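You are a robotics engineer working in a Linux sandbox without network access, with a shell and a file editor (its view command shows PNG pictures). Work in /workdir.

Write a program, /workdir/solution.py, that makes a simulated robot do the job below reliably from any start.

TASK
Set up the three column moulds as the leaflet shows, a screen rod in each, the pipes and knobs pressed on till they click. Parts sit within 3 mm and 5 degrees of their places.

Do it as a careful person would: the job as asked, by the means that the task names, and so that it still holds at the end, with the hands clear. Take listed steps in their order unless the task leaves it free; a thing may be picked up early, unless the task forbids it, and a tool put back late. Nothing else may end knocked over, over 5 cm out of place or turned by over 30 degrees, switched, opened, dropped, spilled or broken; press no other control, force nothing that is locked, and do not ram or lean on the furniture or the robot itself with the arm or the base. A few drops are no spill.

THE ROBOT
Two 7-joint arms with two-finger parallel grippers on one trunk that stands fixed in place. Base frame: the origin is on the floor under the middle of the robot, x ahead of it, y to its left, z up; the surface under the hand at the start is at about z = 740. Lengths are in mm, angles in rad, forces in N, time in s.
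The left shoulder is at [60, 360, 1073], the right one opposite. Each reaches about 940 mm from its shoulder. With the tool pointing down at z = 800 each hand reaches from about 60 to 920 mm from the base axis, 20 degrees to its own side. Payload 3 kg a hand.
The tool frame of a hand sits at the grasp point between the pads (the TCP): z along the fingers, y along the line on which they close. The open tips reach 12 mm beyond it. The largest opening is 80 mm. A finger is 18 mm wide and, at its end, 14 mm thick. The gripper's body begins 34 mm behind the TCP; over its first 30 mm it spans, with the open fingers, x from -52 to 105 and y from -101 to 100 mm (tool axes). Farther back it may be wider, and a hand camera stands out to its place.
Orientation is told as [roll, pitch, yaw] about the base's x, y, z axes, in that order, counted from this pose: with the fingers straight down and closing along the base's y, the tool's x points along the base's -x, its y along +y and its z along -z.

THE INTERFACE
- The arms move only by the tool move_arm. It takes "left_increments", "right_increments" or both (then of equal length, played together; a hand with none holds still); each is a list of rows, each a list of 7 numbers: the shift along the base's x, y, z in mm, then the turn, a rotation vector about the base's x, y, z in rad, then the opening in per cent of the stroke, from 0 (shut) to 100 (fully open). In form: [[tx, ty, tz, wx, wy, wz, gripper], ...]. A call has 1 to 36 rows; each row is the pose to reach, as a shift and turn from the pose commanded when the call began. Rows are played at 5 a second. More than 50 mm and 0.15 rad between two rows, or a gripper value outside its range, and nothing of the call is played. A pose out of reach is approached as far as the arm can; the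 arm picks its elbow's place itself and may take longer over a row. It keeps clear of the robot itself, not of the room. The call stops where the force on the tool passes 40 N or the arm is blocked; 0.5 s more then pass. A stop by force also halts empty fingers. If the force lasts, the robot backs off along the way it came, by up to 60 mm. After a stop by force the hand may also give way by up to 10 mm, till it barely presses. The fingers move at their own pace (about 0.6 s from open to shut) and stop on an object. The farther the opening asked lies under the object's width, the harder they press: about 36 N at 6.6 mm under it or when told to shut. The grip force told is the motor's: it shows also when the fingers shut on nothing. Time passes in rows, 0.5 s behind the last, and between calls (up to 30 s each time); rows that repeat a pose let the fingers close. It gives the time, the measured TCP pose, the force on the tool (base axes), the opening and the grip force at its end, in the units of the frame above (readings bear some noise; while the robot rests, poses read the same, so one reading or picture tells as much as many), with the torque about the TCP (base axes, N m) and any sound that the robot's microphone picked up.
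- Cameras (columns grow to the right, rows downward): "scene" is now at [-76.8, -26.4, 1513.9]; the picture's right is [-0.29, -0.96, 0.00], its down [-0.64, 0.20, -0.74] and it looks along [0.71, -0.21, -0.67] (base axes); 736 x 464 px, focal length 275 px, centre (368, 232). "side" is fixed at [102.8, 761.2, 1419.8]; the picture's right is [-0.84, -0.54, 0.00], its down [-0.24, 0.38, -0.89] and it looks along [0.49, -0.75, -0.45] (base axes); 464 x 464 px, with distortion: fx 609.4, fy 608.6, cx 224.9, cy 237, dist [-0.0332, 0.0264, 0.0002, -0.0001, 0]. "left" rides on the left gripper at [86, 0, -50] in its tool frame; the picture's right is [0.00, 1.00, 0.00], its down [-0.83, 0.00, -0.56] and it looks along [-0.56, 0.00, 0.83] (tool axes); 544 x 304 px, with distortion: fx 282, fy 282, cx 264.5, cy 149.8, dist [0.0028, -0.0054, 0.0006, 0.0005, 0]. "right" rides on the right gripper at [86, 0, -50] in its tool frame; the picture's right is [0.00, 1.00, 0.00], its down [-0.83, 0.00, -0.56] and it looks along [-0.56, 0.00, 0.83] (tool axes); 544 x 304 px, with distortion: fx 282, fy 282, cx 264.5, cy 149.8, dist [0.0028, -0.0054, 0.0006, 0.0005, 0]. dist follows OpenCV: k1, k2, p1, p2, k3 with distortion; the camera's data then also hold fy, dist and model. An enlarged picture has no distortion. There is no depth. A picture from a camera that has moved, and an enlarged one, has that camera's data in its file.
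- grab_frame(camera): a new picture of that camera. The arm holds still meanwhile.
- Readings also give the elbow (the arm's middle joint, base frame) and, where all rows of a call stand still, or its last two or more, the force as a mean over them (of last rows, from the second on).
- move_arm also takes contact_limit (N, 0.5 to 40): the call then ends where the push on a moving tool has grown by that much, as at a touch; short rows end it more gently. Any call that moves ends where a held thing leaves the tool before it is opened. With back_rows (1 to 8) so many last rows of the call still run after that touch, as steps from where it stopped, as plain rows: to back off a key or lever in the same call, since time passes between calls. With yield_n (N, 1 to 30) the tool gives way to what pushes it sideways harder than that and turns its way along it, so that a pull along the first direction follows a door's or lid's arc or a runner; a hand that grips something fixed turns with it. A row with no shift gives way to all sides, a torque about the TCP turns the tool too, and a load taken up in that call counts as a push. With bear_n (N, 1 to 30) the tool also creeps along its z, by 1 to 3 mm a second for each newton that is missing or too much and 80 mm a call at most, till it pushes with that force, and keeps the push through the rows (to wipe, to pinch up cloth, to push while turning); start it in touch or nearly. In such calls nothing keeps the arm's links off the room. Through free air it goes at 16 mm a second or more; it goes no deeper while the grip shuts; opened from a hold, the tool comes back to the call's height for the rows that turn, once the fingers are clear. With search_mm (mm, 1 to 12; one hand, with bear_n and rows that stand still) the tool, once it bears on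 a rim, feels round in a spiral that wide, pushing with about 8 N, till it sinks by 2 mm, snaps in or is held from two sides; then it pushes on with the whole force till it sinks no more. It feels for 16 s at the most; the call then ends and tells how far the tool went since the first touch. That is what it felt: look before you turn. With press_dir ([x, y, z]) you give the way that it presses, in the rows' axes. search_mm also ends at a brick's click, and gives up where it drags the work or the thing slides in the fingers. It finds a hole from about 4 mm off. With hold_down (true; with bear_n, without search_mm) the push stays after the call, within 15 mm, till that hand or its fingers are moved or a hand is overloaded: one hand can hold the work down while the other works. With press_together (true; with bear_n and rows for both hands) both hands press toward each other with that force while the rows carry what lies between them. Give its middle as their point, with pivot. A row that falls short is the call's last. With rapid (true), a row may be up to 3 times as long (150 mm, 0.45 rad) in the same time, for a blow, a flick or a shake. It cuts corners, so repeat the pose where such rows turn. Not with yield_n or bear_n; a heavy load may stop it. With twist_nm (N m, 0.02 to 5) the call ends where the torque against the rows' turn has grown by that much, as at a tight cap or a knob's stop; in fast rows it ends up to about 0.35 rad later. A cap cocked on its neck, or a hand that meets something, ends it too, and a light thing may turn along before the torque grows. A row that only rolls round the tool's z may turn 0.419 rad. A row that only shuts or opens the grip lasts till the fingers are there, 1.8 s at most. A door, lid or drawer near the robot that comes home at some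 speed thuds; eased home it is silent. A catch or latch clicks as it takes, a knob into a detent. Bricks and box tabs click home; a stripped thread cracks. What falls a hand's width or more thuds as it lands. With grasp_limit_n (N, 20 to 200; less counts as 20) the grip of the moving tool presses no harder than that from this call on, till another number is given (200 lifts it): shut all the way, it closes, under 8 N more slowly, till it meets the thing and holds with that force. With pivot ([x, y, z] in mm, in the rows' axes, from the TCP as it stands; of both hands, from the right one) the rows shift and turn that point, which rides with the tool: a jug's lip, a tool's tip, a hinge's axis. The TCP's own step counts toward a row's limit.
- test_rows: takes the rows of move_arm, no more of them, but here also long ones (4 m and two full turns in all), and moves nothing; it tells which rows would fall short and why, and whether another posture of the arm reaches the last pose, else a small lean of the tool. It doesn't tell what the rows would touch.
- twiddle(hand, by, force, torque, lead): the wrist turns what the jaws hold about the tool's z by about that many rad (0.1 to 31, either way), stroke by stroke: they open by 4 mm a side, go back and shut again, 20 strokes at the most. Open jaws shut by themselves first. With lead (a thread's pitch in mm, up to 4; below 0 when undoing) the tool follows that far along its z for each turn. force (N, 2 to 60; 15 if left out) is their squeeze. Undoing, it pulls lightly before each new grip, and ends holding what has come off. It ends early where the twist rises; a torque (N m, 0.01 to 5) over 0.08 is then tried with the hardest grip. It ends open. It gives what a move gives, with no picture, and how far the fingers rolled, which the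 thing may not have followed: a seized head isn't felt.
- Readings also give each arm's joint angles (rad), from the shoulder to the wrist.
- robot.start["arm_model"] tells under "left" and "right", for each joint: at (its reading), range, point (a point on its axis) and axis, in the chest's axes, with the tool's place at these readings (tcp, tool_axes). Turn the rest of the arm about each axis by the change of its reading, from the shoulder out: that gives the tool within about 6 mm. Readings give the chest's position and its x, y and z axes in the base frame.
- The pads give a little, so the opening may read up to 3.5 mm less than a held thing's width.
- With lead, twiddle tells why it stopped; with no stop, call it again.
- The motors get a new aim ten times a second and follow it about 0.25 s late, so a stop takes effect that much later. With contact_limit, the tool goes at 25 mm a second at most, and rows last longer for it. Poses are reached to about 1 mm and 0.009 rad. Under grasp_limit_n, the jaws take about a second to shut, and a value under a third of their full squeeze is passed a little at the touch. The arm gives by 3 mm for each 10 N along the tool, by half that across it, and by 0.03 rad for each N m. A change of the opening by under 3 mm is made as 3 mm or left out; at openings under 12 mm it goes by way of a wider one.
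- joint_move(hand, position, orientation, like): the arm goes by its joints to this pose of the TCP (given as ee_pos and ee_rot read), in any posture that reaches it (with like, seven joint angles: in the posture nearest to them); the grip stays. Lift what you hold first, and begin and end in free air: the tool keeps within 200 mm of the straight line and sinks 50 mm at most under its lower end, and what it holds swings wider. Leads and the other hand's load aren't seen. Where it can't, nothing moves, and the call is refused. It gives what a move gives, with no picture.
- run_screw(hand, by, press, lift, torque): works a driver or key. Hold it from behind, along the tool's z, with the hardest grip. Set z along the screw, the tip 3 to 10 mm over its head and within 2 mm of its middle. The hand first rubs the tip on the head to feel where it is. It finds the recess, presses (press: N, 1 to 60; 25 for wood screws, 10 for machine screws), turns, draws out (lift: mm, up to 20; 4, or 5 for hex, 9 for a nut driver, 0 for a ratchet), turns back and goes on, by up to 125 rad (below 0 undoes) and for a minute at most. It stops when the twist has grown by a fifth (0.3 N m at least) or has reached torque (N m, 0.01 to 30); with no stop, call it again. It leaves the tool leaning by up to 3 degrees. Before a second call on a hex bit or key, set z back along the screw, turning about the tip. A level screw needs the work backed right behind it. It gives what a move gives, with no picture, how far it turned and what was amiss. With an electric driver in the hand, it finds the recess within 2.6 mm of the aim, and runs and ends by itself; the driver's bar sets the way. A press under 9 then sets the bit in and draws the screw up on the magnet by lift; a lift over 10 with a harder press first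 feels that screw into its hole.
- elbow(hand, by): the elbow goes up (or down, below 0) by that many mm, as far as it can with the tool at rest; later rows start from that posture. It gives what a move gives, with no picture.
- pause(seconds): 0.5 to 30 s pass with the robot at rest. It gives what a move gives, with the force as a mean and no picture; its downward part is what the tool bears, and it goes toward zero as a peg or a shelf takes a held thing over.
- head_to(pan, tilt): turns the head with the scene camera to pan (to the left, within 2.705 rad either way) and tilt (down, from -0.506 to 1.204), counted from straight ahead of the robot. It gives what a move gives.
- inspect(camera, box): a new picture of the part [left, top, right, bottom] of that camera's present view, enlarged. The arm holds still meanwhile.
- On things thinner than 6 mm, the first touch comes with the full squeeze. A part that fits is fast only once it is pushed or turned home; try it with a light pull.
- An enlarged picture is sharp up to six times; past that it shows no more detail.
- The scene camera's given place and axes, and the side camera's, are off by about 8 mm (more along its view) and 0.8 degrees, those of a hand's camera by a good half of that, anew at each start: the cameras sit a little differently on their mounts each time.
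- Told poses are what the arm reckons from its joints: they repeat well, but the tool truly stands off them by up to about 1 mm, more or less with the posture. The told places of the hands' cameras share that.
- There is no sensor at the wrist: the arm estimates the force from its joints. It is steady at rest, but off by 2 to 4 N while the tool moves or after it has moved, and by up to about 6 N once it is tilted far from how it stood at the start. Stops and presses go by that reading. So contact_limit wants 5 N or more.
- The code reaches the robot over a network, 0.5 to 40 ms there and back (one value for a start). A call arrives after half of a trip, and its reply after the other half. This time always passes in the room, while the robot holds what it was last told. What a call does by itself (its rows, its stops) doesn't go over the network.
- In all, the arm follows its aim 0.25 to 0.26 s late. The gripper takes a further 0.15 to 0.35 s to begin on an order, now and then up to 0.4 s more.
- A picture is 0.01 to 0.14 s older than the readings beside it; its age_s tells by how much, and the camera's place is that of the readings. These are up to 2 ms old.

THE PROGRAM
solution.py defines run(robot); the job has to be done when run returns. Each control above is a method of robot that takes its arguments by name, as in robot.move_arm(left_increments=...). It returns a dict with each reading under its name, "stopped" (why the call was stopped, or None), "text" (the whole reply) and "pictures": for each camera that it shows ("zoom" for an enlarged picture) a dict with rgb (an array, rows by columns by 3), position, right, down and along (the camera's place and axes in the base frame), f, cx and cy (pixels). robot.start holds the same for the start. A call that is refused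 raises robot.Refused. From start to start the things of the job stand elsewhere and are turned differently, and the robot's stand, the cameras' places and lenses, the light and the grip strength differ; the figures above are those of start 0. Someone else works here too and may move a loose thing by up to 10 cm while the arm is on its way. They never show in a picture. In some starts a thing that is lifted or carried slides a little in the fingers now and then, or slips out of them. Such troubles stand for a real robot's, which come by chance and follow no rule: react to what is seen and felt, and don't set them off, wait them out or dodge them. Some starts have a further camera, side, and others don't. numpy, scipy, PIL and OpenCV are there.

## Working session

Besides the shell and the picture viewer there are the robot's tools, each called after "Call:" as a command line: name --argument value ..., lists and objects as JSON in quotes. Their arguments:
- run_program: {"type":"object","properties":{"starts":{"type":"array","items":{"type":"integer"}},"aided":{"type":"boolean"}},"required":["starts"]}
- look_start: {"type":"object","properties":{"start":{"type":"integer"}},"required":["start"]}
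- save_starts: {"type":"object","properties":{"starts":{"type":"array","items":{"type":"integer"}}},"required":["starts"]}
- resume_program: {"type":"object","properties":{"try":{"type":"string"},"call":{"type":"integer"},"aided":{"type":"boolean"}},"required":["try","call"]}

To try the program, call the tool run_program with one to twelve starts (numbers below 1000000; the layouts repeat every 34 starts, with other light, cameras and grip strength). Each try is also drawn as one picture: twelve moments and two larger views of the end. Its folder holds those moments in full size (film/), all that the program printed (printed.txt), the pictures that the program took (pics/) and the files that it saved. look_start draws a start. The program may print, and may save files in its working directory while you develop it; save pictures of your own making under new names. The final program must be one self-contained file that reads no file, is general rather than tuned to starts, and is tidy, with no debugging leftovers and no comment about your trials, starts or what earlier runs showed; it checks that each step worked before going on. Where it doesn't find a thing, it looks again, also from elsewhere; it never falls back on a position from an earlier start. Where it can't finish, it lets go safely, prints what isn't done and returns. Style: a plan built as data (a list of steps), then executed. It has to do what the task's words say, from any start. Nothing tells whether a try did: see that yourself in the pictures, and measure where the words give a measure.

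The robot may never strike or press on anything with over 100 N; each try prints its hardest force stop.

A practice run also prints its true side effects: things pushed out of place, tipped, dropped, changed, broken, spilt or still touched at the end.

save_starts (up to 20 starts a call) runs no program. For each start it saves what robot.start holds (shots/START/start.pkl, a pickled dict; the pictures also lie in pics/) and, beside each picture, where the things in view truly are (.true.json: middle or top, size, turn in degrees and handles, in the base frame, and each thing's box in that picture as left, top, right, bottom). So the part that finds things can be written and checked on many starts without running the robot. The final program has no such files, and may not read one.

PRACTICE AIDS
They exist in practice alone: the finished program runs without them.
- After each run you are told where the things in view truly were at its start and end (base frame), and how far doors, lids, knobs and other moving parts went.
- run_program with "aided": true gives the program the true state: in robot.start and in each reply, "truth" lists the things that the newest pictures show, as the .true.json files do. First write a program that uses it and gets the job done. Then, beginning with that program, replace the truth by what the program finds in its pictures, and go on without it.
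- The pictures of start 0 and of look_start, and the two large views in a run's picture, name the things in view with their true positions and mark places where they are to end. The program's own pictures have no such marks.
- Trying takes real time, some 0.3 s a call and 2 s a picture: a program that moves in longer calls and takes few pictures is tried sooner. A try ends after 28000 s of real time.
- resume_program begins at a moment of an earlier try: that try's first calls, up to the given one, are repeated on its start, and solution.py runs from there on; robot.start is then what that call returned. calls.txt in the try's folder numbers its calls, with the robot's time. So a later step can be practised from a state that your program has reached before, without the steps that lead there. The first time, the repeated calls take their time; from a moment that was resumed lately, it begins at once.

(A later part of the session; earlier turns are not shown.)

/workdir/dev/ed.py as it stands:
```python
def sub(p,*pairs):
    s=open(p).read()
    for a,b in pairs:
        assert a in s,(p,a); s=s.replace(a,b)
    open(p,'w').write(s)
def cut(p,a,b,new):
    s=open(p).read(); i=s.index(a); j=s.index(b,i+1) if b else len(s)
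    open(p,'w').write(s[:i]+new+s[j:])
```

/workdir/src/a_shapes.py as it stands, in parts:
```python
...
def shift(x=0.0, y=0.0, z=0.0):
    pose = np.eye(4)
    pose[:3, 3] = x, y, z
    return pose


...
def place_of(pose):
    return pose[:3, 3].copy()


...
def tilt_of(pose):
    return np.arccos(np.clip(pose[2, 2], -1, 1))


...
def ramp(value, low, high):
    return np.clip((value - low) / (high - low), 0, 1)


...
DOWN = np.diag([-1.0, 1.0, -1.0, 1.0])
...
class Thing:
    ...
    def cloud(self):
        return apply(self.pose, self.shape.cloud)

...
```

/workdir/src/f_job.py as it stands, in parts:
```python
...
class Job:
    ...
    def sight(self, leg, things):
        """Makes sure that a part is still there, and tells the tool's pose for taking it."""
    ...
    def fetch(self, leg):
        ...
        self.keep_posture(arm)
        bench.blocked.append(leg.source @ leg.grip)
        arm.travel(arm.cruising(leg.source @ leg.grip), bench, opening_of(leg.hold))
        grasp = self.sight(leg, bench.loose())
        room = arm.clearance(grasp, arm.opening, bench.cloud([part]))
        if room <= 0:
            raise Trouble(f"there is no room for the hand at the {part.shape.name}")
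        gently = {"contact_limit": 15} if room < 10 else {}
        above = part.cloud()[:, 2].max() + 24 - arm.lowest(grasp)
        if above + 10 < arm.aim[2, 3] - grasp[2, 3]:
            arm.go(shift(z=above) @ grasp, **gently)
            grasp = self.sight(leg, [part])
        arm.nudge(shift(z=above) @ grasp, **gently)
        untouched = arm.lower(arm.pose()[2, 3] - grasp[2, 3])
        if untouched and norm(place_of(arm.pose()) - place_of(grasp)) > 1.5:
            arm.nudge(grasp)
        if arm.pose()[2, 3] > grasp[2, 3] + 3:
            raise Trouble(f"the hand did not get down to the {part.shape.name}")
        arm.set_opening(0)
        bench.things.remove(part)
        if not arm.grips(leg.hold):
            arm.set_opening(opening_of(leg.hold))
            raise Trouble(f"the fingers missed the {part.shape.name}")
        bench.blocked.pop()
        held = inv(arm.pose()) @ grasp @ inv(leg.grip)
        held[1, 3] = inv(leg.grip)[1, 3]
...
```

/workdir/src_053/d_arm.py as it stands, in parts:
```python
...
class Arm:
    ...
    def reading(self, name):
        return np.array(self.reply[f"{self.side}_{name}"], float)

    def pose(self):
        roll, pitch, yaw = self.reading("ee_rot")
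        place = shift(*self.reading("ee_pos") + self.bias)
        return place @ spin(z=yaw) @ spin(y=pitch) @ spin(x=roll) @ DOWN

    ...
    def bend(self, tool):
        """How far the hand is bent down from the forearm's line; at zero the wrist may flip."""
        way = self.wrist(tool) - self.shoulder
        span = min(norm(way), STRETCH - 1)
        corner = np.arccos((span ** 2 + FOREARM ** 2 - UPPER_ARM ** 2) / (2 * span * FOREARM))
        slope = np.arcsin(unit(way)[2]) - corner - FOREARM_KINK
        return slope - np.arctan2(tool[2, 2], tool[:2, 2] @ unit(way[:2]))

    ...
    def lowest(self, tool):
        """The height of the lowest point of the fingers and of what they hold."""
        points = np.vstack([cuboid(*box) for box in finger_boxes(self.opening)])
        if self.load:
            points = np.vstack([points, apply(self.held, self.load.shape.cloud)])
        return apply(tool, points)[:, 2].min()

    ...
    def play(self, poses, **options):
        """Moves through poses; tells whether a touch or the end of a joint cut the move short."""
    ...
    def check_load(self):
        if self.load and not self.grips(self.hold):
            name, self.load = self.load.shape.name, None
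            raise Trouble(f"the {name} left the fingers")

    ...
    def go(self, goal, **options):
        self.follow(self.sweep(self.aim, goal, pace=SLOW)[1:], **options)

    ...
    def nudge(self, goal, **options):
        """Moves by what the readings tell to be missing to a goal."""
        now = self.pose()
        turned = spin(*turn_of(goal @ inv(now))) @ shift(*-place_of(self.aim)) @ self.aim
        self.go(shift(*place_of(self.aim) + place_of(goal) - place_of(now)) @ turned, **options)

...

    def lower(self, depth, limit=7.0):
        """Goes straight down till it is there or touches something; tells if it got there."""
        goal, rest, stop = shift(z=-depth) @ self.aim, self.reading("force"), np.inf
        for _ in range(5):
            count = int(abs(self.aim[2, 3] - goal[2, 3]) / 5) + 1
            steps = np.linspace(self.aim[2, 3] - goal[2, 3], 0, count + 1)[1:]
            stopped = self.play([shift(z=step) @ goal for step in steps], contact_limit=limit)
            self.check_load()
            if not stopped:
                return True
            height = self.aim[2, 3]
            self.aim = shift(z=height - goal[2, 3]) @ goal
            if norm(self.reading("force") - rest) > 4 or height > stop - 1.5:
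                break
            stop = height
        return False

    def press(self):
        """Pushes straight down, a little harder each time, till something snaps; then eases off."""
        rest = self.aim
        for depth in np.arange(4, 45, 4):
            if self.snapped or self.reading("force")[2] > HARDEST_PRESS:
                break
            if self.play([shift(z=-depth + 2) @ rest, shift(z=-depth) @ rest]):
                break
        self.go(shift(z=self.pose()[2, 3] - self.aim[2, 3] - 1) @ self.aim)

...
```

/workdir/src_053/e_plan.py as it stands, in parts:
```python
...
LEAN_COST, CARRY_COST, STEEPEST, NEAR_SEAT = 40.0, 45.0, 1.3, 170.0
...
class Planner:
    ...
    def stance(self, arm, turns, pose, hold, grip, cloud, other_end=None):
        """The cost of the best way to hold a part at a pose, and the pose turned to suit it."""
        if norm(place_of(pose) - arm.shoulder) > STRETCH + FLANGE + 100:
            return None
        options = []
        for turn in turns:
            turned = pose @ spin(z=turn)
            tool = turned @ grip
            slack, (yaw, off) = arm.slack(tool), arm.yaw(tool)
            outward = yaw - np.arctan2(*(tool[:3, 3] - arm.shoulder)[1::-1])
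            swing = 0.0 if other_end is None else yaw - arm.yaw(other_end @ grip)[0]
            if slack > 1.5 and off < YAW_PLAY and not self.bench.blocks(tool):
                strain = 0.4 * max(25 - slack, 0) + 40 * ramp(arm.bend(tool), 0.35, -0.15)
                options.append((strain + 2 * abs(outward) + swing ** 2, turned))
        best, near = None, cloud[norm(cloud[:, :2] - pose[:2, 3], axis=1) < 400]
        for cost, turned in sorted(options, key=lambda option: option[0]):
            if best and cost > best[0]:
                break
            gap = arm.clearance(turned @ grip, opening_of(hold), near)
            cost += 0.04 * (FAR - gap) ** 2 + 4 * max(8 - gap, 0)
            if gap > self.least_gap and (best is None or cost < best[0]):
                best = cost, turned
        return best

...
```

```bash
cd /workdir && cat src/a_shapes.py src/c_bench.py
```

```text
"""Sets up the three column moulds: bungs, pipes, yoke, screen rods, lids and knobs.

Lengths are in mm and poses are 4 x 4 matrices in the robot's base frame. The parts are found
by fitting their outlines to pictures from the hand cameras, which are first calibrated on the
fixed base plate. Each part is looked at again between the fingers and over its place.
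"""
from collections import Counter, namedtuple
from contextlib import suppress
from itertools import islice, product, takewhile

import cv2
import numpy as np
from numpy.linalg import inv, norm
from scipy import ndimage
from scipy.spatial import ConvexHull, cKDTree
from scipy.spatial.transform import Rotation

BENCH = 740.0


# ---------------------------------------------------------------- geometry

def shift(x=0.0, y=0.0, z=0.0):
    pose = np.eye(4)
    pose[:3, 3] = x, y, z
    return pose


def spin(x=0.0, y=0.0, z=0.0):
    pose = np.eye(4)
    pose[:3, :3] = Rotation.from_rotvec([x, y, z]).as_matrix()
    return pose


def turn_of(pose):
    return Rotation.from_matrix(pose[:3, :3]).as_rotvec()


def place_of(pose):
    return pose[:3, 3].copy()


def distance(first, second):
    return norm(first[:2, 3] - second[:2, 3])


def tilt_of(pose):
    return np.arccos(np.clip(pose[2, 2], -1, 1))


def heading_of(pose):
    return np.arctan2(-pose[0, 1], pose[1, 1])


def apply(pose, points):
    return np.asarray(points) @ pose[:3, :3].T + pose[:3, 3]


def ramp(value, low, high):
    return np.clip((value - low) / (high - low), 0, 1)


def wrap(angle, period=2 * np.pi):
    return (angle + period / 2) % period - period / 2


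DOWN = np.diag([-1.0, 1.0, -1.0, 1.0])


def tool_pose(x, y, z, yaw=0.0, lean=0.0):
    """The tool pointing down, leant about the line on which the fingers close."""
    return shift(x, y, z) @ spin(z=yaw) @ spin(y=lean) @ DOWN


def circle(radius, z, x=0.0, y=0.0):
    angle = np.linspace(0, 2 * np.pi, 64, endpoint=False)
    return np.c_[x + radius * np.cos(angle), y + radius * np.sin(angle), np.full(64, float(z))]


def lathe(profile, x=0.0, y=0.0):
    return np.vstack([circle(radius, z, x, y) for radius, z in profile])


def cuboid(xs, ys, zs):
    return np.array(list(product(xs, ys, zs)), float)


def skin(corners, step=5.0):
    """Points spread over the surface of a convex piece."""
    planes = np.unique(ConvexHull(corners).equations.round(3), axis=0)
    axes = [np.linspace(a, b, int((b - a) / step) + 2)
            for a, b in zip(corners.min(0), corners.max(0))]
    grid = cuboid(*axes)
    heights = grid @ planes[:, :3].T + planes[:, 3]
    height = heights.max(1)
    onto = grid - height[:, None] * planes[heights.argmax(1), :3]
    return onto[abs(height) < step / 2]


def resample(loop, step):
    closed = np.vstack([loop, loop[:1]])
    along = np.r_[0, np.cumsum(norm(np.diff(closed, axis=0), axis=1))]
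    marks = np.linspace(0, along[-1], max(12, int(along[-1] / step)), endpoint=False)
    return np.column_stack([np.interp(marks, along, column) for column in closed.T])


# ---------------------------------------------------------------- the parts

# Colours, told by log red/green (a), log blue/green (b) and log brightness (v), all counted
# from the colour of the bench.
TINTS = {
    "orange": lambda a, b, v: ramp(a, 0.35, 0.6) * ramp(b, -0.1, -0.3),
    "ochre": lambda a, b, v: ramp(a, 0.15, 0.3) * ramp(a, 0.7, 0.55) * ramp(b, -0.25, -0.45),
    "pink": lambda a, b, v: ramp(a, 0.2, 0.45) * ramp(b, -0.15, 0.0),
    "blue": lambda a, b, v: ramp(b - a, 0.15, 1.0) - 0.4 * ramp(b - a, 0.1, -0.3),
    "green": lambda a, b, v: ramp(a + b, -0.15, -0.35) * ramp(a, 0.02, -0.08),
    "black": lambda a, b, v: ramp(v, -0.1, -1.8),
    "pale": lambda a, b, v: ramp(a - b, 0.07, 0.17) * ramp(a - b, 0.65, 0.45)
    * ramp(a, 0.0, 0.05) * ramp(v, -0.25, 0.45),
    "bright": lambda a, b, v: 2.5 * v,
}

# A way to hold a part: the width between the pads, the gap left on each side before closing,
# the least height of the finger tips above the part's foot, the place along the part, the turn
# of the hand, how far the fingers stay short of the middle, and whether the part can be set in
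# its place when held so.
Hold = namedtuple("Hold", "width gap low y yaw short final", defaults=(0.0, 0.0, 0.0, True))
ROUND = tuple(np.radians(np.arange(0, 360, 7.5)))


class Shape:
    """A part as convex pieces, with bores through it and rims that show on its faces.

    When it has fallen over it comes to rest in one of its `lies` (degrees from upright), and is
    taken by one of its `waists`. Let go within `sway` degrees of upright, it rights itself.
    """

    def __init__(self, name, tint, pieces, level, metal=(), bores=(), rims=(), holds=(),
                 turns=ROUND, lies=(), waists=(), sway=0):
        self.name, self.tint, self.level, self.body, self.metal = name, tint, level, pieces, metal
        self.pieces = [(piece, tint) for piece in pieces] + [(piece, None) for piece in metal]
        self.bores, self.rims, self.holds, self.turns = bores, rims, holds, turns
        self.lies, self.waists, self.sway = np.radians(lies), waists, np.radians(sway)
        self.round = turns is ROUND
        self.corners = np.vstack([*pieces, *metal])
        self.cloud = np.vstack([skin(piece) for piece, _ in self.pieces])
        self.height = self.corners[:, 2].max()

    def lie(self, tilt):
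        """The pose in which the part touches the ground at a tilt, its middle over the origin."""
        pose = spin(y=tilt) @ shift(z=-self.height / 2)
        return shift(z=-apply(pose, self.corners)[:, 2].min()) @ pose


def bore(radius, low, high, y=0.0):
    return circle(radius, low, y=y), circle(radius, high, y=y)


# A rim is a circle, the side of it that is brighter (1 inside, -1 outside), and the way it faces.
PITCH, POST, PLATE = 80.0, 128.0, 18.0
SOCKETS = (PITCH, 0.0, -PITCH)
BASE = Shape(
    "base", "green", [cuboid((-37.85, 37.85), (-144.8, 144.8), (0.6, PLATE))], PLATE,
    metal=[lathe(profile, y=y) for y in (POST, -POST)
           for profile in ([(8, PLATE), (8, 90)], [(4, 90), (4, 104), (2, 107.2)])],
    rims=[(circle(15.5, PLATE, y=y), -1, 1) for y in SOCKETS]
    + [(circle(3.75, PLATE + 1.7, x, y), 1, 1) for x in (28, -28) for y in (135, -135)],
    turns=(0, np.pi))
BUNG = Shape(
    "bung", "orange",
    [lathe([(13, 0), (15, 2), (15, 10)]), lathe([(27, 10), (28, 11), (28, 21), (27, 22)]),
     lathe([(22, 22), (22, 30), (19.5, 34)])], 19,
    holds=[Hold(44, 9, 24), Hold(56, 9, 13), Hold(44, 9, 24, short=2, final=False),
           Hold(56, 9, 10, short=8, final=False)],
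    lies=(36, 90, 123, 180), waists=[Hold(56, 9, 6)], sway=50)
PIPE = Shape(
    "pipe", "pale", [lathe([(24.7, 0), (25, 0.3), (25, 109.7), (24.7, 110)])], 110,
    bores=[bore(22.3, 0, 110)], rims=[(circle(22.3, 110), -1, 1), (circle(22.3, 0), -1, -1)],
    holds=[Hold(50, 9, 84)], lies=(90,), waists=[Hold(50, 9, 80)], sway=8)
YOKE = Shape(
    "yoke", "ochre",
    [cuboid((-11.8, 11.8), ys, (0, 10))
     for ys in ((-140.7, -108), (-52, -28), (28, 52), (108, 140.7))]
    + [lathe([(32.1, 0), (33, 0.9), (33, 9.1), (32.1, 10)], y=y) for y in SOCKETS], 8,
    bores=[bore(26, 0.9, 9.1, y) for y in SOCKETS] + [bore(5.2, 0, 10, y) for y in (POST, -POST)],
    holds=[Hold(66, 7, 2.5, yaw=np.pi / 2)]
    + [Hold(31, 9, 2.5, PITCH / 2, yaw, final=False) for yaw in (0, np.pi)],
    turns=(0, np.pi), lies=(22, 45, 68))
ROD = Shape(
    "rod", "pink", [lathe([(21.5, 0), (21.5, 4)])], 3,
    metal=[lathe([(3, 4), (3, 139), (1.5, 142)])], holds=[Hold(6, 12, 106)],
    lies=(97.8,), waists=[Hold(6, 8, low) for low in (68, 35, 95)], sway=6)
LID = Shape(
    "lid", "blue",
    [lathe([(19.8, 0), (21.8, 2.8), (21.8, 8)]), lathe([(27, 8), (28, 9), (28, 19), (27, 20)])], 15,
    rims=[(circle(3.7, 20), -1, 1)], holds=[Hold(56, 9, 11)],
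    lies=(90, 180), waists=[Hold(56, 9, 3)], sway=50)
KNOB = Shape(
    "knob", "black",
    [lathe([(11.2, 0), (11.5, 0.5), (11.5, 13), (10.4, 17.5), (7.3, 20.5), (2.6, 22)])], 11,
    holds=[Hold(23, 9, 3)], lies=(90,), waists=[Hold(23, 9, 0)], sway=25)
KIT = {PIPE: 3, ROD: 3, YOKE: 1, BUNG: 3, LID: 3, KNOB: 3}


class Thing:
    def __init__(self, shape, pose):
        self.shape, self.pose = shape, pose
        self.seated = shape is BASE

    def cloud(self):
        return apply(self.pose, self.shape.cloud)

    def middle(self):
        return apply(self.pose, (0, 0, self.shape.height / 2))

    def fallen(self):
        return self.shape.round and tilt_of(self.pose) > 0.45


def finger_boxes(opening):
    return [((-x, x), tuple(sorted((side * opening / 2, side * (opening / 2 + thick)))), zs)
            for side in (1, -1) for x, thick, zs in ((9, 15, (-6, 12)), (10.5, 28, (-34, -6)))]


# ---------------------------------------------------------------- the bench

RESTING, LEANING = (5, 5, 0, 0, 0, 0.08), (5, 5, 8, 0.2, 0.2, 0.1)
CLUTTER_HEIGHT = 72.0
SHEET_SLOPE = 1.8


class Bench:
    """Where the base and the parts are, and what else stands on the bench."""

    def __init__(self, base):
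        self.base, self.things = base, [base]
        self.front, self.back = np.full(len(YS), XS[0]), np.full(len(YS), XS[-1])
        self.clutter, self.blocked = np.zeros((0, 3)), []
        self.sightings = np.zeros((3, 2, len(XS), len(YS)), bool)

    def loose(self, shape=None):
        return [thing for thing in self.things
                if not thing.seated and shape in (None, thing.shape)]

    def missing(self, shape):
        return KIT[shape] - sum(thing.shape is shape for thing in self.things)

    def cloud(self, without=()):
        return np.vstack([self.clutter]
                         + [thing.cloud() for thing in self.things if thing not in without])

    def holds(self, points, margin=0.0):
        """Whether points lie over the open part of the bench."""
        column = np.clip(np.int32((points[..., 1] - YS[0]) / CELL), 0, len(YS) - 1)
        x = points[..., 0]
        return (x > self.front[column] + margin) & (x < self.back[column] - margin)

    def blocks(self, tool):
        """Whether a tool's pose is much like one that a hand has failed to get to."""
        return any(norm(place_of(off)) < 12 and norm(turn_of(off)) < 0.3
                   for off in (inv(pose) @ tool for pose in self.blocked))

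    def right_end(self):
        return YS[np.argmax(self.back > XS[0])] - 2 * CELL

    def find_edges(self, views):
        """Finds how far the bare bench reaches to the front and to the back."""
        parts = cKDTree(self.cloud()[:, :2])
        bare = parts.query(CELLS[..., :2], distance_upper_bound=8)[0] < 8
        for view in views:
            image, valid = view.from_above(self.sort_pixels(view)[0], BENCH)
            bare |= valid & (image > 0.5)
        labels, _ = ndimage.label(ndimage.binary_opening(bare, np.ones((3, 3))))
        bare = labels == np.bincount(labels[labels > 0]).argmax()
        back = ndimage.grey_closing(np.where(bare, XS[:, None], XS[0]).max(0), 45)
        self.back = ndimage.grey_opening(back, 25)
        front = np.where(bare, XS[:, None], XS[-1]).min(0)
        self.front = ndimage.grey_opening(front, 45)

    @staticmethod
    def sort_pixels(view):
        """Masks of bare bench, of brown card, which lies flat, and of what is too dark to tell."""
        rgb = cv2.GaussianBlur(view.rgb, (0, 0), 1.2)
        a, b, v = view.colours(rgb)
        bare = (a - b < 0.1 + 0.3 * np.clip(v, 0, 0.3)) & (a - b > -0.4) & (abs(a + b) < 0.2)
        return bare & (rgb[..., 0] < 238), (a - b > 0.5) & (v > 0), v < -1.0

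    def map_clutter(self, views):
        """Makes a cloud of all that is no part: boxes, card, and the sheets that lean behind."""
        seen, bare, card = self.sightings
        for view in views:
            *kinds, dark = self.sort_pixels(view)
            layers = np.dstack([(view.cover(self.things) == 0) & ~dark, *kinds])
            for k, height in enumerate((0, CLUTTER_HEIGHT)):
                image, valid = view.from_above(layers, BENCH + height)
                valid &= image[..., 0] > 0.9
                seen[k] |= valid
                bare[k] |= valid & (image[..., 1] > 0.5)
                card[k] |= valid & (image[..., 2] > 0.5)
        within, patch = self.holds(CELLS, 4), np.ones((9, 9))
        solid = seen & ~bare & ~card
        feet = ndimage.binary_opening(solid[0] & within, patch)
        boxes = ndimage.binary_opening(solid[1], patch) & within
        boxes &= ndimage.maximum_filter(feet, (23, 9), origin=(-9, 0))
        labels, count = ndimage.label(boxes)
        cells = [np.argwhere(labels == label + 1)[:, ::-1] for label in range(count)]
        boxes = blot(boxes.shape, [some[hull_of(some)] for some in cells if len(some) > 400], ())
        heights = np.clip((XS[:, None] - self.back) * SHEET_SLOPE, 0, 304)
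        heights[:, self.back <= XS[0]] = 304
        heights[:, seen[0].mean(0) < 0.1] = 0
        heights = np.maximum(heights, 2.0 * ndimage.binary_opening(card[0] & ~bare[0], patch))
        heights = np.maximum(heights, CLUTTER_HEIGHT * boxes)
        tops = ndimage.maximum_filter(heights, 3)[::4, ::4, None]
        lows = ndimage.minimum_filter(tops, 3)
        levels = np.arange(0, 300, 8.0)
        i, j, k = np.nonzero((tops > 0) & (levels <= tops) & (levels > lows - 8))
        outline = np.argwhere(boxes > ndimage.binary_erosion(boxes))[::2]
        sides = [(XS[row], YS[column], BENCH + level) for row, column in outline
                 for level in levels[levels <= CLUTTER_HEIGHT]]
        self.clutter = np.vstack([np.c_[XS[4 * i], YS[4 * j], BENCH + levels[k]], *sides])

    def locate(self, views, thing, instead=None, spread=RESTING):
        """Fits a thing on the bench to the views, and tells how well it matches."""
        others = [other for other in self.things if other is not instead]
        fit(views, [thing], others, spread, (6, 4, 2.5, 1.5, 1))
        return max((view.match(thing, others) for view in views), key=lambda match: match.merit)

    def confirm(self, views, things):
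        """Looks for things where they were, and forgets those that are plainly gone."""
        for thing in things:
            near = [view for view in views if view.match(thing, self.things).seen > 0.3]
            if not near:
                continue
            trial = Thing(thing.shape, thing.pose)
            match = self.locate(near, trial, thing)
            if match.share > 0.55:
                thing.pose = trial.pose
            elif match.seen > 0.55 and match.share < 0.4:
                self.things.remove(thing)

    def search(self, views, least):
        """Looks for the parts whose places are not known; shadows pass most easily for knobs."""
        for shape in filter(self.missing, KIT):
            trials, enough = [], 0.8 if shape is KNOB else least
            for view in views:
                for pose in candidates(view, shape, self.things, self.holds(CELLS, -10)):
                    trial = Thing(shape, pose)
                    trials.append((self.locate([view], trial), trial))
            for match, trial in sorted(trials, key=lambda pair: -pair[0].merit):
                if (self.missing(shape) and match.share > 0.72 and match.merit > enough
                        and self.has_room(trial)):
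                    self.locate(views, trial)
                    self.things.append(trial)

    def guesses(self, view, shape, level=BENCH):
        pixels = np.moveaxis(np.indices(view.size)[::-1], 0, -1)
        return guesses(view, shape, level, self.things, self.holds(view.ground(pixels, level)))

    def suspects(self, view, shape):
        """What may be a missing part, standing, fallen or leaning, the likeliest first."""
        poses = candidates(view, shape, self.things, self.holds(CELLS, -10))
        trials, found = [Thing(shape, pose) for pose in poses + self.guesses(view, shape)], []
        for spread, least in ((RESTING, 0.55), (LEANING, 0.7)):
            rated = [(self.locate([view], trial, spread=spread), trial) for trial in trials]
            for match, trial in sorted(rated, key=lambda pair: -pair[0].merit):
                if (match.share > least and match.merit > 0.3 and self.has_room(trial)
                        and all(norm(trial.middle() - other.middle()) > 20 + shape.height
                                for other in found)):
                    found.append(trial)
            if found or shape is KNOB:
                break
        return found

    def rate(self, views, thing):
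        """The share of a thing's outline that several views show where it is put."""
        matches = [view.match(thing, self.things, metal) for view in views
                   for metal in {False, bool(thing.shape.metal)}]
        return sum(match.merit for match in matches) / (sum(match.seen for match in matches) + 0.1)

    def identify(self, views, suspects, raised):
        """Tells from close views how a part lies, and adds it if it is there.

        The suspects are the poses that it is thought to have, on the bench or raised over a seat.
        """
        shape, middle = suspects[0].shape, suspects[0].middle()
        trials = [Thing(shape, pose) for view in views
                  for pose in self.guesses(view, shape, BENCH + PLATE * raised)]
        trials = suspects + [trial for trial in trials
                             if norm((trial.middle() - middle)[:2]) < 30 + shape.height]
        for spread in (RESTING, LEANING):
            for trial in trials:
                fit(views, [trial], self.things, spread, (9, 6, 4, 2.5, 1.5, 1, 0.7))
            trials = sorted(trials, key=lambda trial: 0.03 * trial.fallen()
                            - self.rate(views, trial))[:10]
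            share = self.rate(views, trials[0])
            if share > 0.8 and not raised:
                break
        enough = 0.7 if raised or shape is KNOB else 0.62
        if share > enough and (raised or self.has_room(trials[0])):
            self.things.append(trials[0])

    def has_room(self, thing):
        """Whether a thing could be where it seems to be, without sharing space with another."""
        solid = self.cloud()
        gaps = cKDTree(solid[solid[:, 2] > BENCH + 3]).query(thing.cloud())[0]
        over = self.clutter[self.clutter[:, 2] > BENCH + 3, :2] - thing.middle()[:2]
        return (gaps < 3).mean() < 0.06 and not (norm(over, axis=1) < 6).any()
```

```bash
cd /workdir && cut -c1-220 runs/055_start288/log.txt | head -150; cat runs/055_start288/printed.txt | head -30; cat dev/t47.py
```

```text
 237     0 == STEP 6 yoke 0
 237     0    missing ['yoke'] focus [ 740. -280.  850.]
 239   393    suspects yoke ['[ 776.07 -311.52  772.13] 68 (0.77 0.80)'] cpu 3
 245   403    identify yoke True [ 778.97 -311.59  769.78] tilt 57 head -180 rate 0.88 3 true[778.0, -311.0, 770.0] tilt 57 d=[ 0.97 -0.59 -0.22] cpu 14
 245   403    still missing [] adopted 0
 245   403       tilted pipe yoke [778.0, -311.0, 770.0] 57
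 245   403 fetch right yoke [ 783.16 -311.58] lean 0.00 hold 31 0.0 [ 720. -112.] cost 119
 247   422    sight [ 0.83 -0.06] 0.51 0.95 true[778.0, -311.0, 770.0] tilt 57 d=[ 1.8  -0.65 -0.22]
 249   426    sight [-0.17  0.1 ] 0.49 0.94 true[778.0, -311.0, 770.0] tilt 57 d=[ 1.63 -0.55 -0.22]
 251   430    lower True F [ 2.7 -2.4  4.6] tcp [ 772.27 -352.43  775.8 ] w 48.9
 252   431       ! stopped in row 1 (right hand): the force on the tool passed its limit at 40 N (the readings are from after the stop); the commanded pose is now the measured one [] t: 430.9
left_ee_pos: [450.0, 429.1, 1099.6]
left_ee_rot: [0.0, 0.0, 0.0]
left_force: [-0.7, -1.0, 1.6]
left_mean force: [-0.51, -1.03, 1.56]
left_ft_torque: [-0.01, -0.03, 0.08]
left_gripper_width: 62.4
left_gripper_force: 0.2
left_joint angles: [-0.206, -0.489, 0.028, 2.487, 0.014, 1.143, -0.187]
left_elbow: [-12.7, 342.1, 1391.0]
right_ee_pos: [764.7, -351.1, 779.8]
right_ee_rot: [-0.002, 1.005, -3.131]
right_force: [2.0, -2.1, 9.4]
right_mean force: [-5.72, -2.91, 10.48]
right_ft_torque: [0.1, 0.74, -0.04]
right_gripper_width: 0.0
right_gripper_force: 25.3
right_joint angles: [-0.785, 1.105, 0.815, 1.749, -2.866, 0.487, -1.012]
right_elbow: [320.0, -535.0, 1164.9]
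right joints allow a turn about the tool's z of: [3.84, -2.618]
chest position: [-0.0, -0.0, 1073.2]
chest axes: [[1.0, 0.0, 0.0001], [0.0, 1.0, 0.0], [-0.0001, 0.0, 1.0]]
head pan, tilt: [-0.246, 0.73]
stops so far: 1, the hardest at 40 N
stopped in row 1 (right hand): the force on the tool passed its limit at 40 N (the readings are from after the stop); the commanded pose is now the measured one
 253   432    NOGRIP F [ 2.1 -2.4  9.8] tcp [ 765.37 -351.43  781.  ] w 0.0 aim [ 765.27 -351.53  780.9 ] q [-0.79  1.1   0.81  1.75 -2.87  0.48 -1.01]
 254   434 PRINT Trying again, as the fingers missed the yoke.
 254   434    missing ['yoke'] focus [ 765.97 -351.23  781.1 ]
 258   443    suspects yoke ['[ 766.56 -302.38  766.23] 45 (0.88 0.80)'] cpu 3
 260   450    UNTWIST right [-0.98 -0.36  0.67  2.35  0.25  1.09 -0.47] > [-0.29 -0.28  0.02  2.36  0.01  1.06 -0.27] tool moved [0.3 0.1 1.2]
 266   457    identify yoke True [ 770.27 -302.45  759.78] tilt 29 head 180 rate 0.80 3 true[769.0, -302.0, 760.0] tilt 28 d=[ 1.27 -0.45 -0.22] cpu 13
 266   457    still missing [] adopted 0
 266   457       tilted pipe yoke [769.0, -302.0, 760.0] 28
 266   457 fetch right yoke [ 772.67 -302.47] lean 0.00 hold 31 0.0 [ 720. -160.] cost 98
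 268   474    sight [0.74 0.38] 0.32 0.92 true[769.0, -302.0, 760.0] tilt 28 d=[ 2.01 -0.07 -0.22]
 270   478    sight [ 0.02 -0.35] 0.55 0.96 true[769.0, -302.0, 760.0] tilt 28 d=[ 2.04 -0.42 -0.22]
 272   482    lower True F [2.8 1.4 2.1] tcp [ 766.27 -261.93  768.3 ] w 48.5
 273   484    held [-0.44 -0.02  0.25] [-1. -4.  2.] w 29.4 grip 34.3 q [ 0.21  0.86 -0.12  1.81 -0.28 -0.02  0.45] bend -0.03
 275   488    inhand [-0.36  0.08 -0.07] [ 2. 12.  0.] 0.39 1.00 true[719.0, -160.0, 779.0] tilt 1 d=[ 0.29 -0.13 -0.69]
 277   491    lower True F [-1.   1.9  3.7] tcp [ 719.57 -119.93  755.4 ] w 29.4
 277   491    let go F [-1.   1.9  3.7] tcp [ 719.57 -119.93  755.4 ] w 29.4 bend 0.70 q [ 0.25  0.92  0.12  1.52 -0.16  0.7   0.44]
 279   495 fetch right yoke [ 720. -160.] lean 0.00 hold 31 0.0 [ 672. -136.] cost 100
 281   496    sight [0.26 0.07] 0.99 0.90 true[719.0, -159.0, 745.0] tilt 0 d=[ 1.26 -0.93  0.  ]
 283   499    sight [-0.02 -0.03] 0.67 0.98 true[719.0, -159.0, 745.0] tilt 0 d=[ 1.23 -0.97  0.  ]
 285   502    lower True F [1.8 0.9 4.8] tcp [ 720.67 -119.63  754.6 ] w 49.4
 286   503    held [ 0.49 -0.    0.1 ] [0. 0. 0.] w 29.4 grip 33.9 q [ 0.25  0.93  0.12  1.51 -0.14  0.72  0.43] bend 0.71
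 288   508    inhand [-0.26  0.01 -0.47] [ 2. 10. -1.] 0.42 0.99 true[671.0, -135.0, 778.0] tilt 0 d=[ 0.51 -1.05 -0.49]
 290   510    lower True F [-0.3  2.   1.2] tcp [672.47 -95.63 755.3 ] w 29.4
 290   510    let go F [-0.3  2.   1.2] tcp [672.47 -95.63 755.3 ] w 29.4 bend 0.61 q [ 0.29  0.83  0.13  1.7  -0.17  0.62  0.52]
 292   514 fetch right yoke [ 672. -136.] lean 0.00 hold 66 0.0 final cost 52
 294   517    sight [0.05 0.3 ] 0.71 0.70 true[671.0, -135.0, 745.0] tilt 0 d=[ 1.05 -0.7   0.  ]
 296   520    sight [-0.03 -0.02] 0.45 0.93 true[671.0, -135.0, 745.0] tilt 0 d=[ 1.02 -0.71  0.  ]
 298   522    lower True F [1.9 0.8 2.9] tcp [ 672.37 -135.33  754.7 ] w 79.6
 299   524    held [0.29 0.03 0.2 ] [ 2. -0.  4.] w 63.6 grip 34.5 q [ 0.03  0.84  0.34  1.75 -0.43  0.63 -0.96] bend 0.59
 300   526       ! stopped in row 5 (right hand): the held thing left the tool; the commanded pose is now the measured one []
 300   526    NOGRIP F [2.9 0.1 0.6] tcp [ 672.57 -136.03  826.8 ] w 13.7 aim [ 672.57 -136.03  826.8 ] q [-0.01  0.69  0.4   1.8  -0.38  0.73 -0.99]
 300   526 PRINT Trying again, as the yoke left the fingers.
 300   526    missing ['yoke'] focus [ 672.57 -136.03  826.8 ]
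 302   530    suspects yoke ['[ 669.09 -135.92  745.  ] 0 (1.00 0.87)', '[ 669.32 -215.97  745.  ] 0 (0.91 0.60)'] cpu 3
 308   539    identify yoke True [ 668.94 -136.04  745.  ] tilt 0 head 0 rate 0.84 3 true[668.0, -135.0, 745.0] tilt 0 d=[ 0.94 -1.04  0.  ] cpu 7
 308   539    still missing [] adopted 0
 308   539 fetch right yoke [ 668.94 -136.04] lean 0.00 hold 66 0.0 final cost 52
 310   548    sight [-0.08 -0.03] 0.71 0.73 true[668.0, -135.0, 745.0] tilt 0 d=[ 0.86 -1.07  0.  ]
 312   550    sight [-0.06  0.1 ] 0.44 0.92 true[668.0, -135.0, 745.0] tilt 0 d=[ 0.8  -0.97  0.  ]
 314   553    lower True F [0.9 2.4 3.3] tcp [ 669.17 -135.93  754.3 ] w 80.0
 315   554    held [ 0.04 -0.   -0.3 ] [0. 5. 7.] w 63.6 grip 33.9 q [ 0.02  0.83  0.34  1.76 -0.43  0.62 -0.96] bend 0.58
 317   558    inhand [-0.01  0.03 -0.28] [-5. -1.  0.] 0.23 1.00 true[825.0, -310.0, 911.0] tilt 0 d=[ 0.46 -0.51 -0.58]
 317   558    aim [ 0.24 -0.36  0.03] ['0.25 1.00', '0.33 0.57', '0.38 0.50']
 321   562    lined F [2.6 1.1 2.4] foot [ 0.07 -0.11 53.39] tilt 5 w 63.6
 322   568    thread True dT [ 0.01 -0.32 -0.11] dF [-2.5 -1.3 -1.4] F [ 0.1 -0.2  1. ] foot [-0.12  0.04 42.19] tilt 2 w 63.6
 323   570    lower True F [1.6 1.6 2.6] foot [-0.42 -0.06  4.89] tilt 2 w 63.6
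 323   570    let go F [1.6 1.6 2.6] foot [-0.42 -0.06  4.89] tilt 2 w 63.6 bend 1.03 q [-0.15  1.    0.33  1.14 -0.31  1.05 -1.38]
 326   573    seat [ 0.29 -0.36  0.05] [ 2. -0. -4.] 0.11 1.00 true[825.0, -310.0, 835.0] tilt 0 d=[ 1.34 -0.93  0.05]
 327   576 PRINT Not done: the rod at +80 mm along the base.
 327   576 PRINT Not done: the rod at +0 mm along the base.
 327   576 PRINT Not done: the rod at -80 mm along the base.
 327   576 PRINT Not done: the lid at +80 mm along the base.
 327   576 PRINT Not done: the lid at +0 mm along the base.
 327   576 PRINT Not done: the lid at -80 mm along the base.
 327   576 PRINT Not done: the knob at +80 mm along the base.
 327   576 PRINT Not done: the knob at +0 mm along the base.
 327   576 PRINT Not done: the knob at -80 mm along the base.
 327   576 PRINT END placed 7 real 298 s cpu 49
Trying again, as the fingers missed the yoke.
Trying again, as the yoke left the fingers.
Not done: the rod at +80 mm along the base.
Not done: the rod at +0 mm along the base.
Not done: the rod at -80 mm along the base.
Not done: the lid at +80 mm along the base.
Not done: the lid at +0 mm along the base.
Not done: the lid at -80 mm along the base.
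Not done: the knob at +80 mm along the base.
Not done: the knob at +0 mm along the base.
Not done: the knob at -80 mm along the base.
END placed 7 real 298 s cpu 49
exec(open('dev/off.py').read())
d='runs/053_start288/'; j=load('runs/054_start288/state_0051.pkl'); cam=j.right.camera=Camera()
V0=pic(d+'pics/005_right.json',cam)
close=[pic(f,cam) for f in sorted(glob.glob(d+'pics/*_zoom.json'))[:4]]
V=[pic(d+'pics/%03d_right.json'%k,cam) for k in (17,20,22,24,27,29)]
base=Thing(BASE,shift(824.5,-310,740))
fit(close, [base], [], (10, 10, 0, 0, 0, 0.05), (12, 10, 8, 6, 4), camera_spread=(8, 8, 8, 0, 0, 0))
fit(close + V, [base], [], (3, 3, 0, 0, 0, 0.02), (4, 3, 2, 1, 0.7, 0.5, 0.5), camera_spread=(4, 4, 4, 0.01, 0.01, 0.01))
b=j.bench=Bench(base); b.search(V,0.7); b.find_edges(V); j.right.wall=b.right_end(); b.search(V,0.5); b.map_clutter(V)
print(six(base.pose),six(cam.error),[k.name for k in KIT if b.missing(k)])
b.things=[t for t in b.things if t.shape not in (BUNG,PIPE,YOKE)]; j.placed={}
for st in PLAN[:6]:
    t=Thing(st.shape,j.seat(st)); t.seated=True; b.things.append(t); j.placed[st]=t
j.focus=shift(740,-280,850); j.origin=shift(*place_of(base.pose))
class Pk(pickle.Pickler):
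    def persistent_id(s,o):
        if isinstance(o,Shape): return o.name
        if o is ROB: return 'robot'
        if o is Job: return 'class _Job'
        if isinstance(o,type) and globals().get(o.__name__) is o and o.__module__==Job.__module__: return 'class '+o.__name__
class R: pass
ROB=R()
for a in j.arms: a.robot=ROB
import os; os.makedirs('/tmp/st',exist_ok=True)
with open('/tmp/st/state_0237.pkl','wb') as h: Pk(h).dump(j)
```

```bash
cd /workdir && cat dev/ed.py && cat dev/wrap.py | head -150
```

```text
def sub(p,*pairs):
    s=open(p).read()
    for a,b in pairs:
        assert a in s,(p,a); s=s.replace(a,b)
    open(p,'w').write(s)
def cut(p,a,b,new):
    s=open(p).read(); i=s.index(a); j=s.index(b,i+1) if b else len(s)
    open(p,'w').write(s[:i]+new+s[j:])


# ================================================================ development wrapper
import pickle, time, base64, zlib, traceback
np.set_printoptions(precision=2, suppress=True, linewidth=200)
SH = {s.name: s for s in [*KIT, BASE]}
class D: calls = 0; t = 0; truth = None; n = 0; job = None; seen = {}; shots = []
def log(*a):
    with open('log.txt', 'a') as h: print('%4d %5.0f' % (D.calls, D.t), *a, file=h)
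_print = print
def print(*a, **k):
    if 'file' not in k: log('PRINT', *a)
    _print(*a, **k)
class Spy:
    def __init__(s, robot): s.r = robot; s.start = robot.start; s.Refused = robot.Refused
    def __getattr__(s, name):
        def call(**k):
            r = getattr(s.r, name)(**k); D.calls += 1; D.t = r.get('t', D.t)
            if r.get('truth'): D.truth = r['truth']
            x = [l for l in r['text'].split('\n') if l.startswith(('heard', 'stops'))]
            x = [l for l in x if l.startswith('heard')]
            if name == 'move_arm': x += ['SHORT ' + l for l in r['text'].split('\n') if 'out of reach' in l]
            if (r.get('stopped') and 'by as much' not in r['stopped']) or x: log('      !', (r.get('stopped') or '')[:400], x, *([r['text'][:1200]] if 'its limit' in (r.get('stopped') or '') else []))
            return r
        return call
def draw(v, things, others=None, window=0.6):
    im = np.uint8(v.rgb).copy(); k = 2
    im = cv2.resize(im, None, fx=k, fy=k, interpolation=cv2.INTER_CUBIC)
    for t in things:
        e, _ = v.edges(t, window, v.cover([o for o in (things if others is None else others) if o is not t]))
        if e is None: continue
        for u, w, g in zip(v.project(e.points), e.weights, e.gaps):
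            cv2.circle(im, tuple(np.int32(((u + .5) * k - .5) * 16)), 12, (0, 255, 255) if w > .25 and abs(g) < window else (255, 0, 0), -1, cv2.LINE_AA, 4)
    return cv2.rotate(im, cv2.ROTATE_180)
def save(im, tag): cv2.imwrite('v%04d_%s.jpg' % (D.calls, tag), im[..., ::-1], [cv2.IMWRITE_JPEG_QUALITY, 85])
def tdiff(t):
    c = [x for x in D.truth or [] if x['name'].split()[-1] == t.shape.name]
    if not c: return ''
    mid = apply(t.pose, (0, 0, t.shape.height / 2)); x = min(c, key=lambda x: norm(mid - x['centre']))
    return 'true%s tilt %s d=%s' % (x['centre'], x.get('tilt'), mid - x['centre'])
def patch(cls, name):
    def deco(f):
        old = getattr(cls, name)
        setattr(cls, name, lambda self, *a, **k: f(old, self, *a, **k))
    return deco
def six(p): return '%s %s' % (place_of(p), (turn_of(p) * 1000).round())
def foot(arm): return arm.pose() @ arm.held
class Pk(pickle.Pickler):
    def persistent_id(s, o):
        if isinstance(o, Shape): return o.name
        if isinstance(o, Spy): return 'robot'
        if o is _Job: return 'class _Job'
        if isinstance(o, type) and globals().get(o.__name__) is o and o.__module__ == _Job.__module__: return 'class ' + o.__name__
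def dump(o, f):
    with open(f, 'wb') as h: Pk(h).dump(o)
@patch(Job, 'survey')
def _(old, s):
    t0 = time.process_time(); old(s); b = s.bench
    log('survey cpu %.0f' % (time.process_time() - t0), 'base', six(b.base.pose), 'cam', six(s.right.camera.error), 'missing', [k.name for k in KIT if b.missing(k)])
    log(' '.join('%s%s' % (t.shape.name[0], place_of(t.pose)[:2].round(1)) for t in b.loose()))
@patch(Job, 'calibrate_left')
def _(old, s): old(s); log('left cam', six(s.left.camera.error))
@patch(Job, 'perform')
def _(old, s, step):
    if step in s.placed: return
    keep = [(a.reply, a.wide) for a in s.arms]
    for a in s.arms:
        a.reply = {k: v for k, v in a.reply.items() if k not in ('pictures', 'truth')}; a.wide = dict(a.wide, rgb=np.zeros(a.wide['rgb'].shape, np.uint8))
    dump(s, 'state_%04d.pkl' % D.calls)
    log('== STEP', PLAN.index(step), step.shape.name, step.y); old(s, step)
@patch(Job, 'fetch')
def _(old, s, leg):
    log('fetch', leg.arm.side, leg.thing.shape.name, place_of(leg.source)[:2], 'lean %.2f' % tilt_of(leg.grip @ DOWN), 'hold', leg.hold.width, leg.hold.short, 'final' if leg.final else place_of(leg.goal)[:2], 'cost %.0f' % leg.cost)
    old(s, leg); a = leg.arm
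    log('   held', six(a.held @ leg.grip), 'w', a.reading('gripper_width'), 'grip', a.reading('gripper_force'), 'q', a.reading('joint angles'), 'bend %.2f' % a.bend(a.pose()))
@patch(Job, 'sight')
def _(old, s, leg, things):
    p = leg.thing.pose
    try: return old(s, leg, things)
    finally:
        m = D.view.match(leg.thing, s.bench.things)
        log('   sight', place_of(leg.thing.pose)[:2] - place_of(p)[:2], '%.2f %.2f' % m, tdiff(leg.thing))
        if m.share < .7 or len(things) > 1: save(draw(D.view, s.bench.things, window=1), 'sight')
@patch(Arm, 'look')
def _(old, s, points=None):
    D.view = v = old(s, points)
    if VERBOSE: log('      look q', s.reading('joint angles'))
    if KEEP: dump((np.uint8(v.rgb), {k: x for k, x in v.__dict__.items() if k != 'rgb'}, D.job.bench and D.job.bench.things, s.load, s.held, D.truth), 'view_%04d.pkl' % D.calls)
    return v
@patch(Job, 'study_load')
def _(old, s, arm, view):
    h = arm.held
    try: part = old(s, arm, view)
    except Trouble: save(draw(view, [Thing(arm.load.shape, view.tool @ h)]), 'lost'); raise
    a, b = view.tool @ h, part.pose
    log('   inhand', place_of(b) - place_of(a), (turn_of(b @ inv(a)) * 1000).round(), '%.2f %.2f' % view.match(part, []), tdiff(part))
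    D.part = part; return part
@patch(Job, 'take_aim')
def _(old, s, arm, step, seat):
    g = old(s, arm, step, seat); d = shift(*place_of(g) - place_of(seat))
    G = [Thing(t.shape, d @ t.pose) for t in s.guides(step)]; O = [D.part, *G] + [t for t in s.bench.things if t not in s.guides(step)]
    log('   aim', place_of(d), ['%.2f %.2f' % D.view.match(t, O) for t in G]); D.goal = g
    save(draw(D.view, [D.part, *G], O), 'aim'); return g
def state(a):
    o = 'F %s' % a.reading('force')
    if a.load and getattr(D, 'goal', None) is not None and distance(foot(a), D.goal) < 20: o += ' foot %s tilt %.0f' % (place_of(foot(a)) - place_of(D.goal), 1000 * tilt_of(foot(a)))
    else: o += ' tcp %s' % place_of(a.pose())
    return o + ' w %.1f' % a.reading('gripper_width')
@patch(Job, 'thread')
def _(old, s, arm, *a):
    t0, f0 = arm.reading('ft_torque'), arm.reading('force'); r = old(s, arm, *a)
    log('   thread', r, 'dT', arm.reading('ft_torque') - t0, 'dF', arm.reading('force') - f0, state(arm)); return r
@patch(Job, 'line_up')
def _(old, s, arm, *a): old(s, arm, *a); log('   lined', state(arm))
@patch(Arm, 'lower')
def _(old, s, *a, **k): r = old(s, *a, **k); log('   lower', r, state(s)); return r
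@patch(Arm, 'play')
def _(old, s, poses, **k):
    r = old(s, poses, **k)
    if getattr(D, 'pressing', 0): D.fs.append(round(float(s.reading('force')[2])))
    return r
@patch(Arm, 'press')
def _(old, s, *a, **k):
    D.pressing, D.fs = 1, []; r = old(s, *a, **k); D.pressing = 0; log('   press', D.fs, s.snapped, state(s)); return r
@patch(Arm, 'grips')
def _(old, s, hold):
    r = old(s, hold)
    if not r: log('   NOGRIP', state(s), 'aim', place_of(s.aim), 'q', s.reading('joint angles'))
    return r
_fit = fit
def fit(views, things, *a, **k):
    _fit(views, things, *a, **k); D.fitted = things[0]
@patch(Job, 'check_seat')
def _(old, s, arm, part):
    seat = part.pose; D.fitted = part
    try: old(s, arm, part)
    finally:
        t = D.fitted; O = [o for o in s.bench.things if o is not part]
        log('   seat', place_of(t.pose) - place_of(seat), (turn_of(t.pose @ inv(seat)) * 1000).round(), '%.2f %.2f' % D.view.match(t, O), tdiff(t))
        save(draw(D.view, [t], O), 'seat')
@patch(Arm, 'untwist')
def _(old, s, place):
    q, p = s.reading('joint angles'), s.pose(); old(s, place)
    log('   UNTWIST', s.side, q, '>', s.reading('joint angles'), 'tool moved', place_of(s.pose()) - place_of(p))
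@patch(Planner, 'shut_in')
def _(old, s, *a):
    r = old(s, *a)
    if r: log('   SHUT IN', [(t.shape.name, place_of(t.pose)[:2]) for t in r])
    return r
@patch(Job, 'find_missing')
```

```bash
cd /workdir && cp -r src src_055 && python - <<'E'
exec(open('dev/ed.py').read())
sub('src/a_shapes.py',
("DOWN = np.diag([-1.0, 1.0, -1.0, 1.0])\n","UP, DOWN = np.array([0.0, 0.0, 1.0]), np.diag([-1.0, 1.0, -1.0, 1.0])\n"),
("""        return self.shape.round and tilt_of(self.pose) > 0.45
""","""        return self.shape.round and tilt_of(self.pose) > 0.45

    def approach(self):
        \"\"\"The side from which the fingers come: above, or square to a yoke that leans.\"\"\"
        return UP if self.shape.round or tilt_of(self.pose) < 0.15 else self.pose[:3, 2]
"""))
cut('src/d_arm.py','    def lower(self','    def press(self','''    def lower(self, depth, up=UP):
        """Goes straight down till it is there or touches something; tells if it got there."""
        goal, rest, left = shift(*-depth * up) @ self.aim, self.reading("force"), depth
        for tries in range(5):
            steps = np.linspace(left, 0, int(abs(left) / 5) + 2)[1:]
            stopped = self.play([shift(*step * up) @ goal for step in steps], contact_limit=7)
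            self.check_load()
            if not stopped:
                return True
            before, left = left, (place_of(self.aim) - place_of(goal)) @ up
            self.aim = shift(*left * up) @ goal
            if norm(self.reading("force") - rest) > 4 or tries and left > before - 1.5:
                break
        return False

''')
sub('src/e_plan.py',
("""                strain = 0.4 * max(25 - slack, 0) + 40 * ramp(arm.bend(tool), 0.35, -0.15)
""","""                strain = 0.4 * max(25 - slack, 0) + 40 * ramp(arm.bend(tool), 0.35, -0.15)
                strain += 2 * LEAN_COST * max(tilt_of(tool @ DOWN) - tilt_of(grip @ DOWN), 0)
"""))
sub('src/f_job.py',
("""        above = part.cloud()[:, 2].max() + 24 - arm.lowest(grasp)
        if above + 10 < arm.aim[2, 3] - grasp[2, 3]:
            arm.go(shift(z=above) @ grasp, **gently)
            grasp = self.sight(leg, [part])
        arm.nudge(shift(z=above) @ grasp, **gently)
        untouched = arm.lower(arm.pose()[2, 3] - grasp[2, 3])
        if untouched and norm(place_of(arm.pose()) - place_of(grasp)) > 1.5:
            arm.nudge(grasp)
        if arm.pose()[2, 3] > grasp[2, 3] + 3:
""","""        up, above = part.approach(), part.cloud()[:, 2].max() + 24 - arm.lowest(grasp)
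        if above + 10 < arm.aim[2, 3] - grasp[2, 3]:
            arm.go(shift(*above * up) @ grasp, **gently)
            grasp = self.sight(leg, [part])
        arm.nudge(shift(*above * up) @ grasp, **gently)
        untouched = arm.lower((place_of(arm.pose()) - place_of(grasp)) @ up, up)
        if untouched and norm(place_of(arm.pose()) - place_of(grasp)) > 1.5:
            arm.nudge(grasp)
        if (place_of(arm.pose()) - place_of(grasp)) @ up > 3:
"""))
E
grep -n "limit" src/*.py | head -20; python build.py dev state=/tmp/st/state_0237.pkl steps=7; ls /tmp/st
```

```text
src/d_arm.py:280:            stopped = self.play([shift(*step * up) @ goal for step in steps], contact_limit=7)
src/f_job.py:207:        gently = {"contact_limit": 15} if room < 10 else {}
src/f_job.py:313:        arm.nudge(shift(z=16) @ mouth @ inv(arm.held), contact_limit=12)
src/f_job.py:316:                     contact_limit=12)
src/f_job.py:325:                  for pose in arm.sweep(start, end, pace=2.5)[1:] + [end]], contact_limit=14)
2020 lines
state_0237.pkl
```

Call:
resume_program --try "054_start288" --call 237 --aided true

```text
start 288: the program ran to its end; ended at 476 s after 41 calls; force stops 0; side effects: none; picture: runs/056_start288/film.png
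truly, at the start (base frame, mm): foot bung middle [655.0, 12.0, 757.0], turned -71.0 degrees; flower screen rod middle [626.0, -460.0, 811.0], turned -110.0 degrees; guide lid middle [637.0, -630.0, 750.0], turned -107.0 degrees; foot bung middle [736.0, 25.0, 757.0], turned -92.0 degrees; flower screen rod middle [689.0, -527.0, 811.0], turned -93.0 degrees; guide lid middle [747.0, -600.0, 750.0], turned -97.0 degrees; foot bung middle [874.0, -1.0, 757.0], turned -104.0 degrees; flower screen rod middle [857.0, -520.0, 811.0], turned -92.0 degrees; guide lid middle [852.0, -611.0, 750.0], turned -104.0 degrees; pipe yoke middle [740.0, -321.0, 745.0], turned -84.0 degrees; mould pipe middle [621.0, -72.0, 795.0], turned -8.0 degrees; pull knob middle [598.0, -263.0, 751.0], turned 21.0 degrees; mould pipe middle [712.0, -103.0, 795.0], turned 18.0 degrees; pull knob middle [663.0, -329.0, 751.0], turned -15.0 degrees; mould pipe middle [804.0, -105.0, 795.0], turned -30.0 degrees; pull knob middle [594.0, -335.0, 751.0], turned -24.0 degrees
truly, at the end (base frame, mm): foot bung middle [825.0, -310.0, 765.0], turned 40.0 degrees; flower screen rod middle [626.0, -460.0, 811.0], turned -110.0 degrees; guide lid middle [637.0, -630.0, 750.0], turned -107.0 degrees; foot bung middle [826.0, -231.0, 765.0], turned -120.0 degrees; flower screen rod middle [689.0, -527.0, 811.0], turned -93.0 degrees; guide lid middle [747.0, -600.0, 750.0], turned -97.0 degrees; foot bung middle [825.0, -390.0, 765.0], turned -136.0 degrees; flower screen rod middle [857.0, -520.0, 811.0], turned -92.0 degrees; guide lid middle [852.0, -611.0, 750.0], turned -104.0 degrees; pipe yoke middle [825.0, -311.0, 835.0], turned -90.0 degrees; mould pipe middle [825.0, -310.0, 825.0],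 turned 27.0 degrees; pull knob middle [598.0, -263.0, 751.0], turned 21.0 degrees; mould pipe middle [826.0, -231.0, 825.0], turned 52.0 degrees; pull knob middle [663.0, -329.0, 751.0], turned -15.0 degrees; mould pipe middle [825.0, -390.0, 825.0], turned -57.0 degrees; pull knob middle [594.0, -335.0, 751.0], turned -24.0 degrees
Not done: the rod at +80 mm along the base.
Not done: the rod at +0 mm along the base.
Not done: the rod at -80 mm along the base.
Not done: the lid at +80 mm along the base.
Not done: the lid at +0 mm along the base.
Not done: the lid at -80 mm along the base.
Not done: the knob at +80 mm along the base.
Not done: the knob at +0 mm along the base.
Not done: the knob at -80 mm along the base.
END placed 7 real 139 s cpu 21
```

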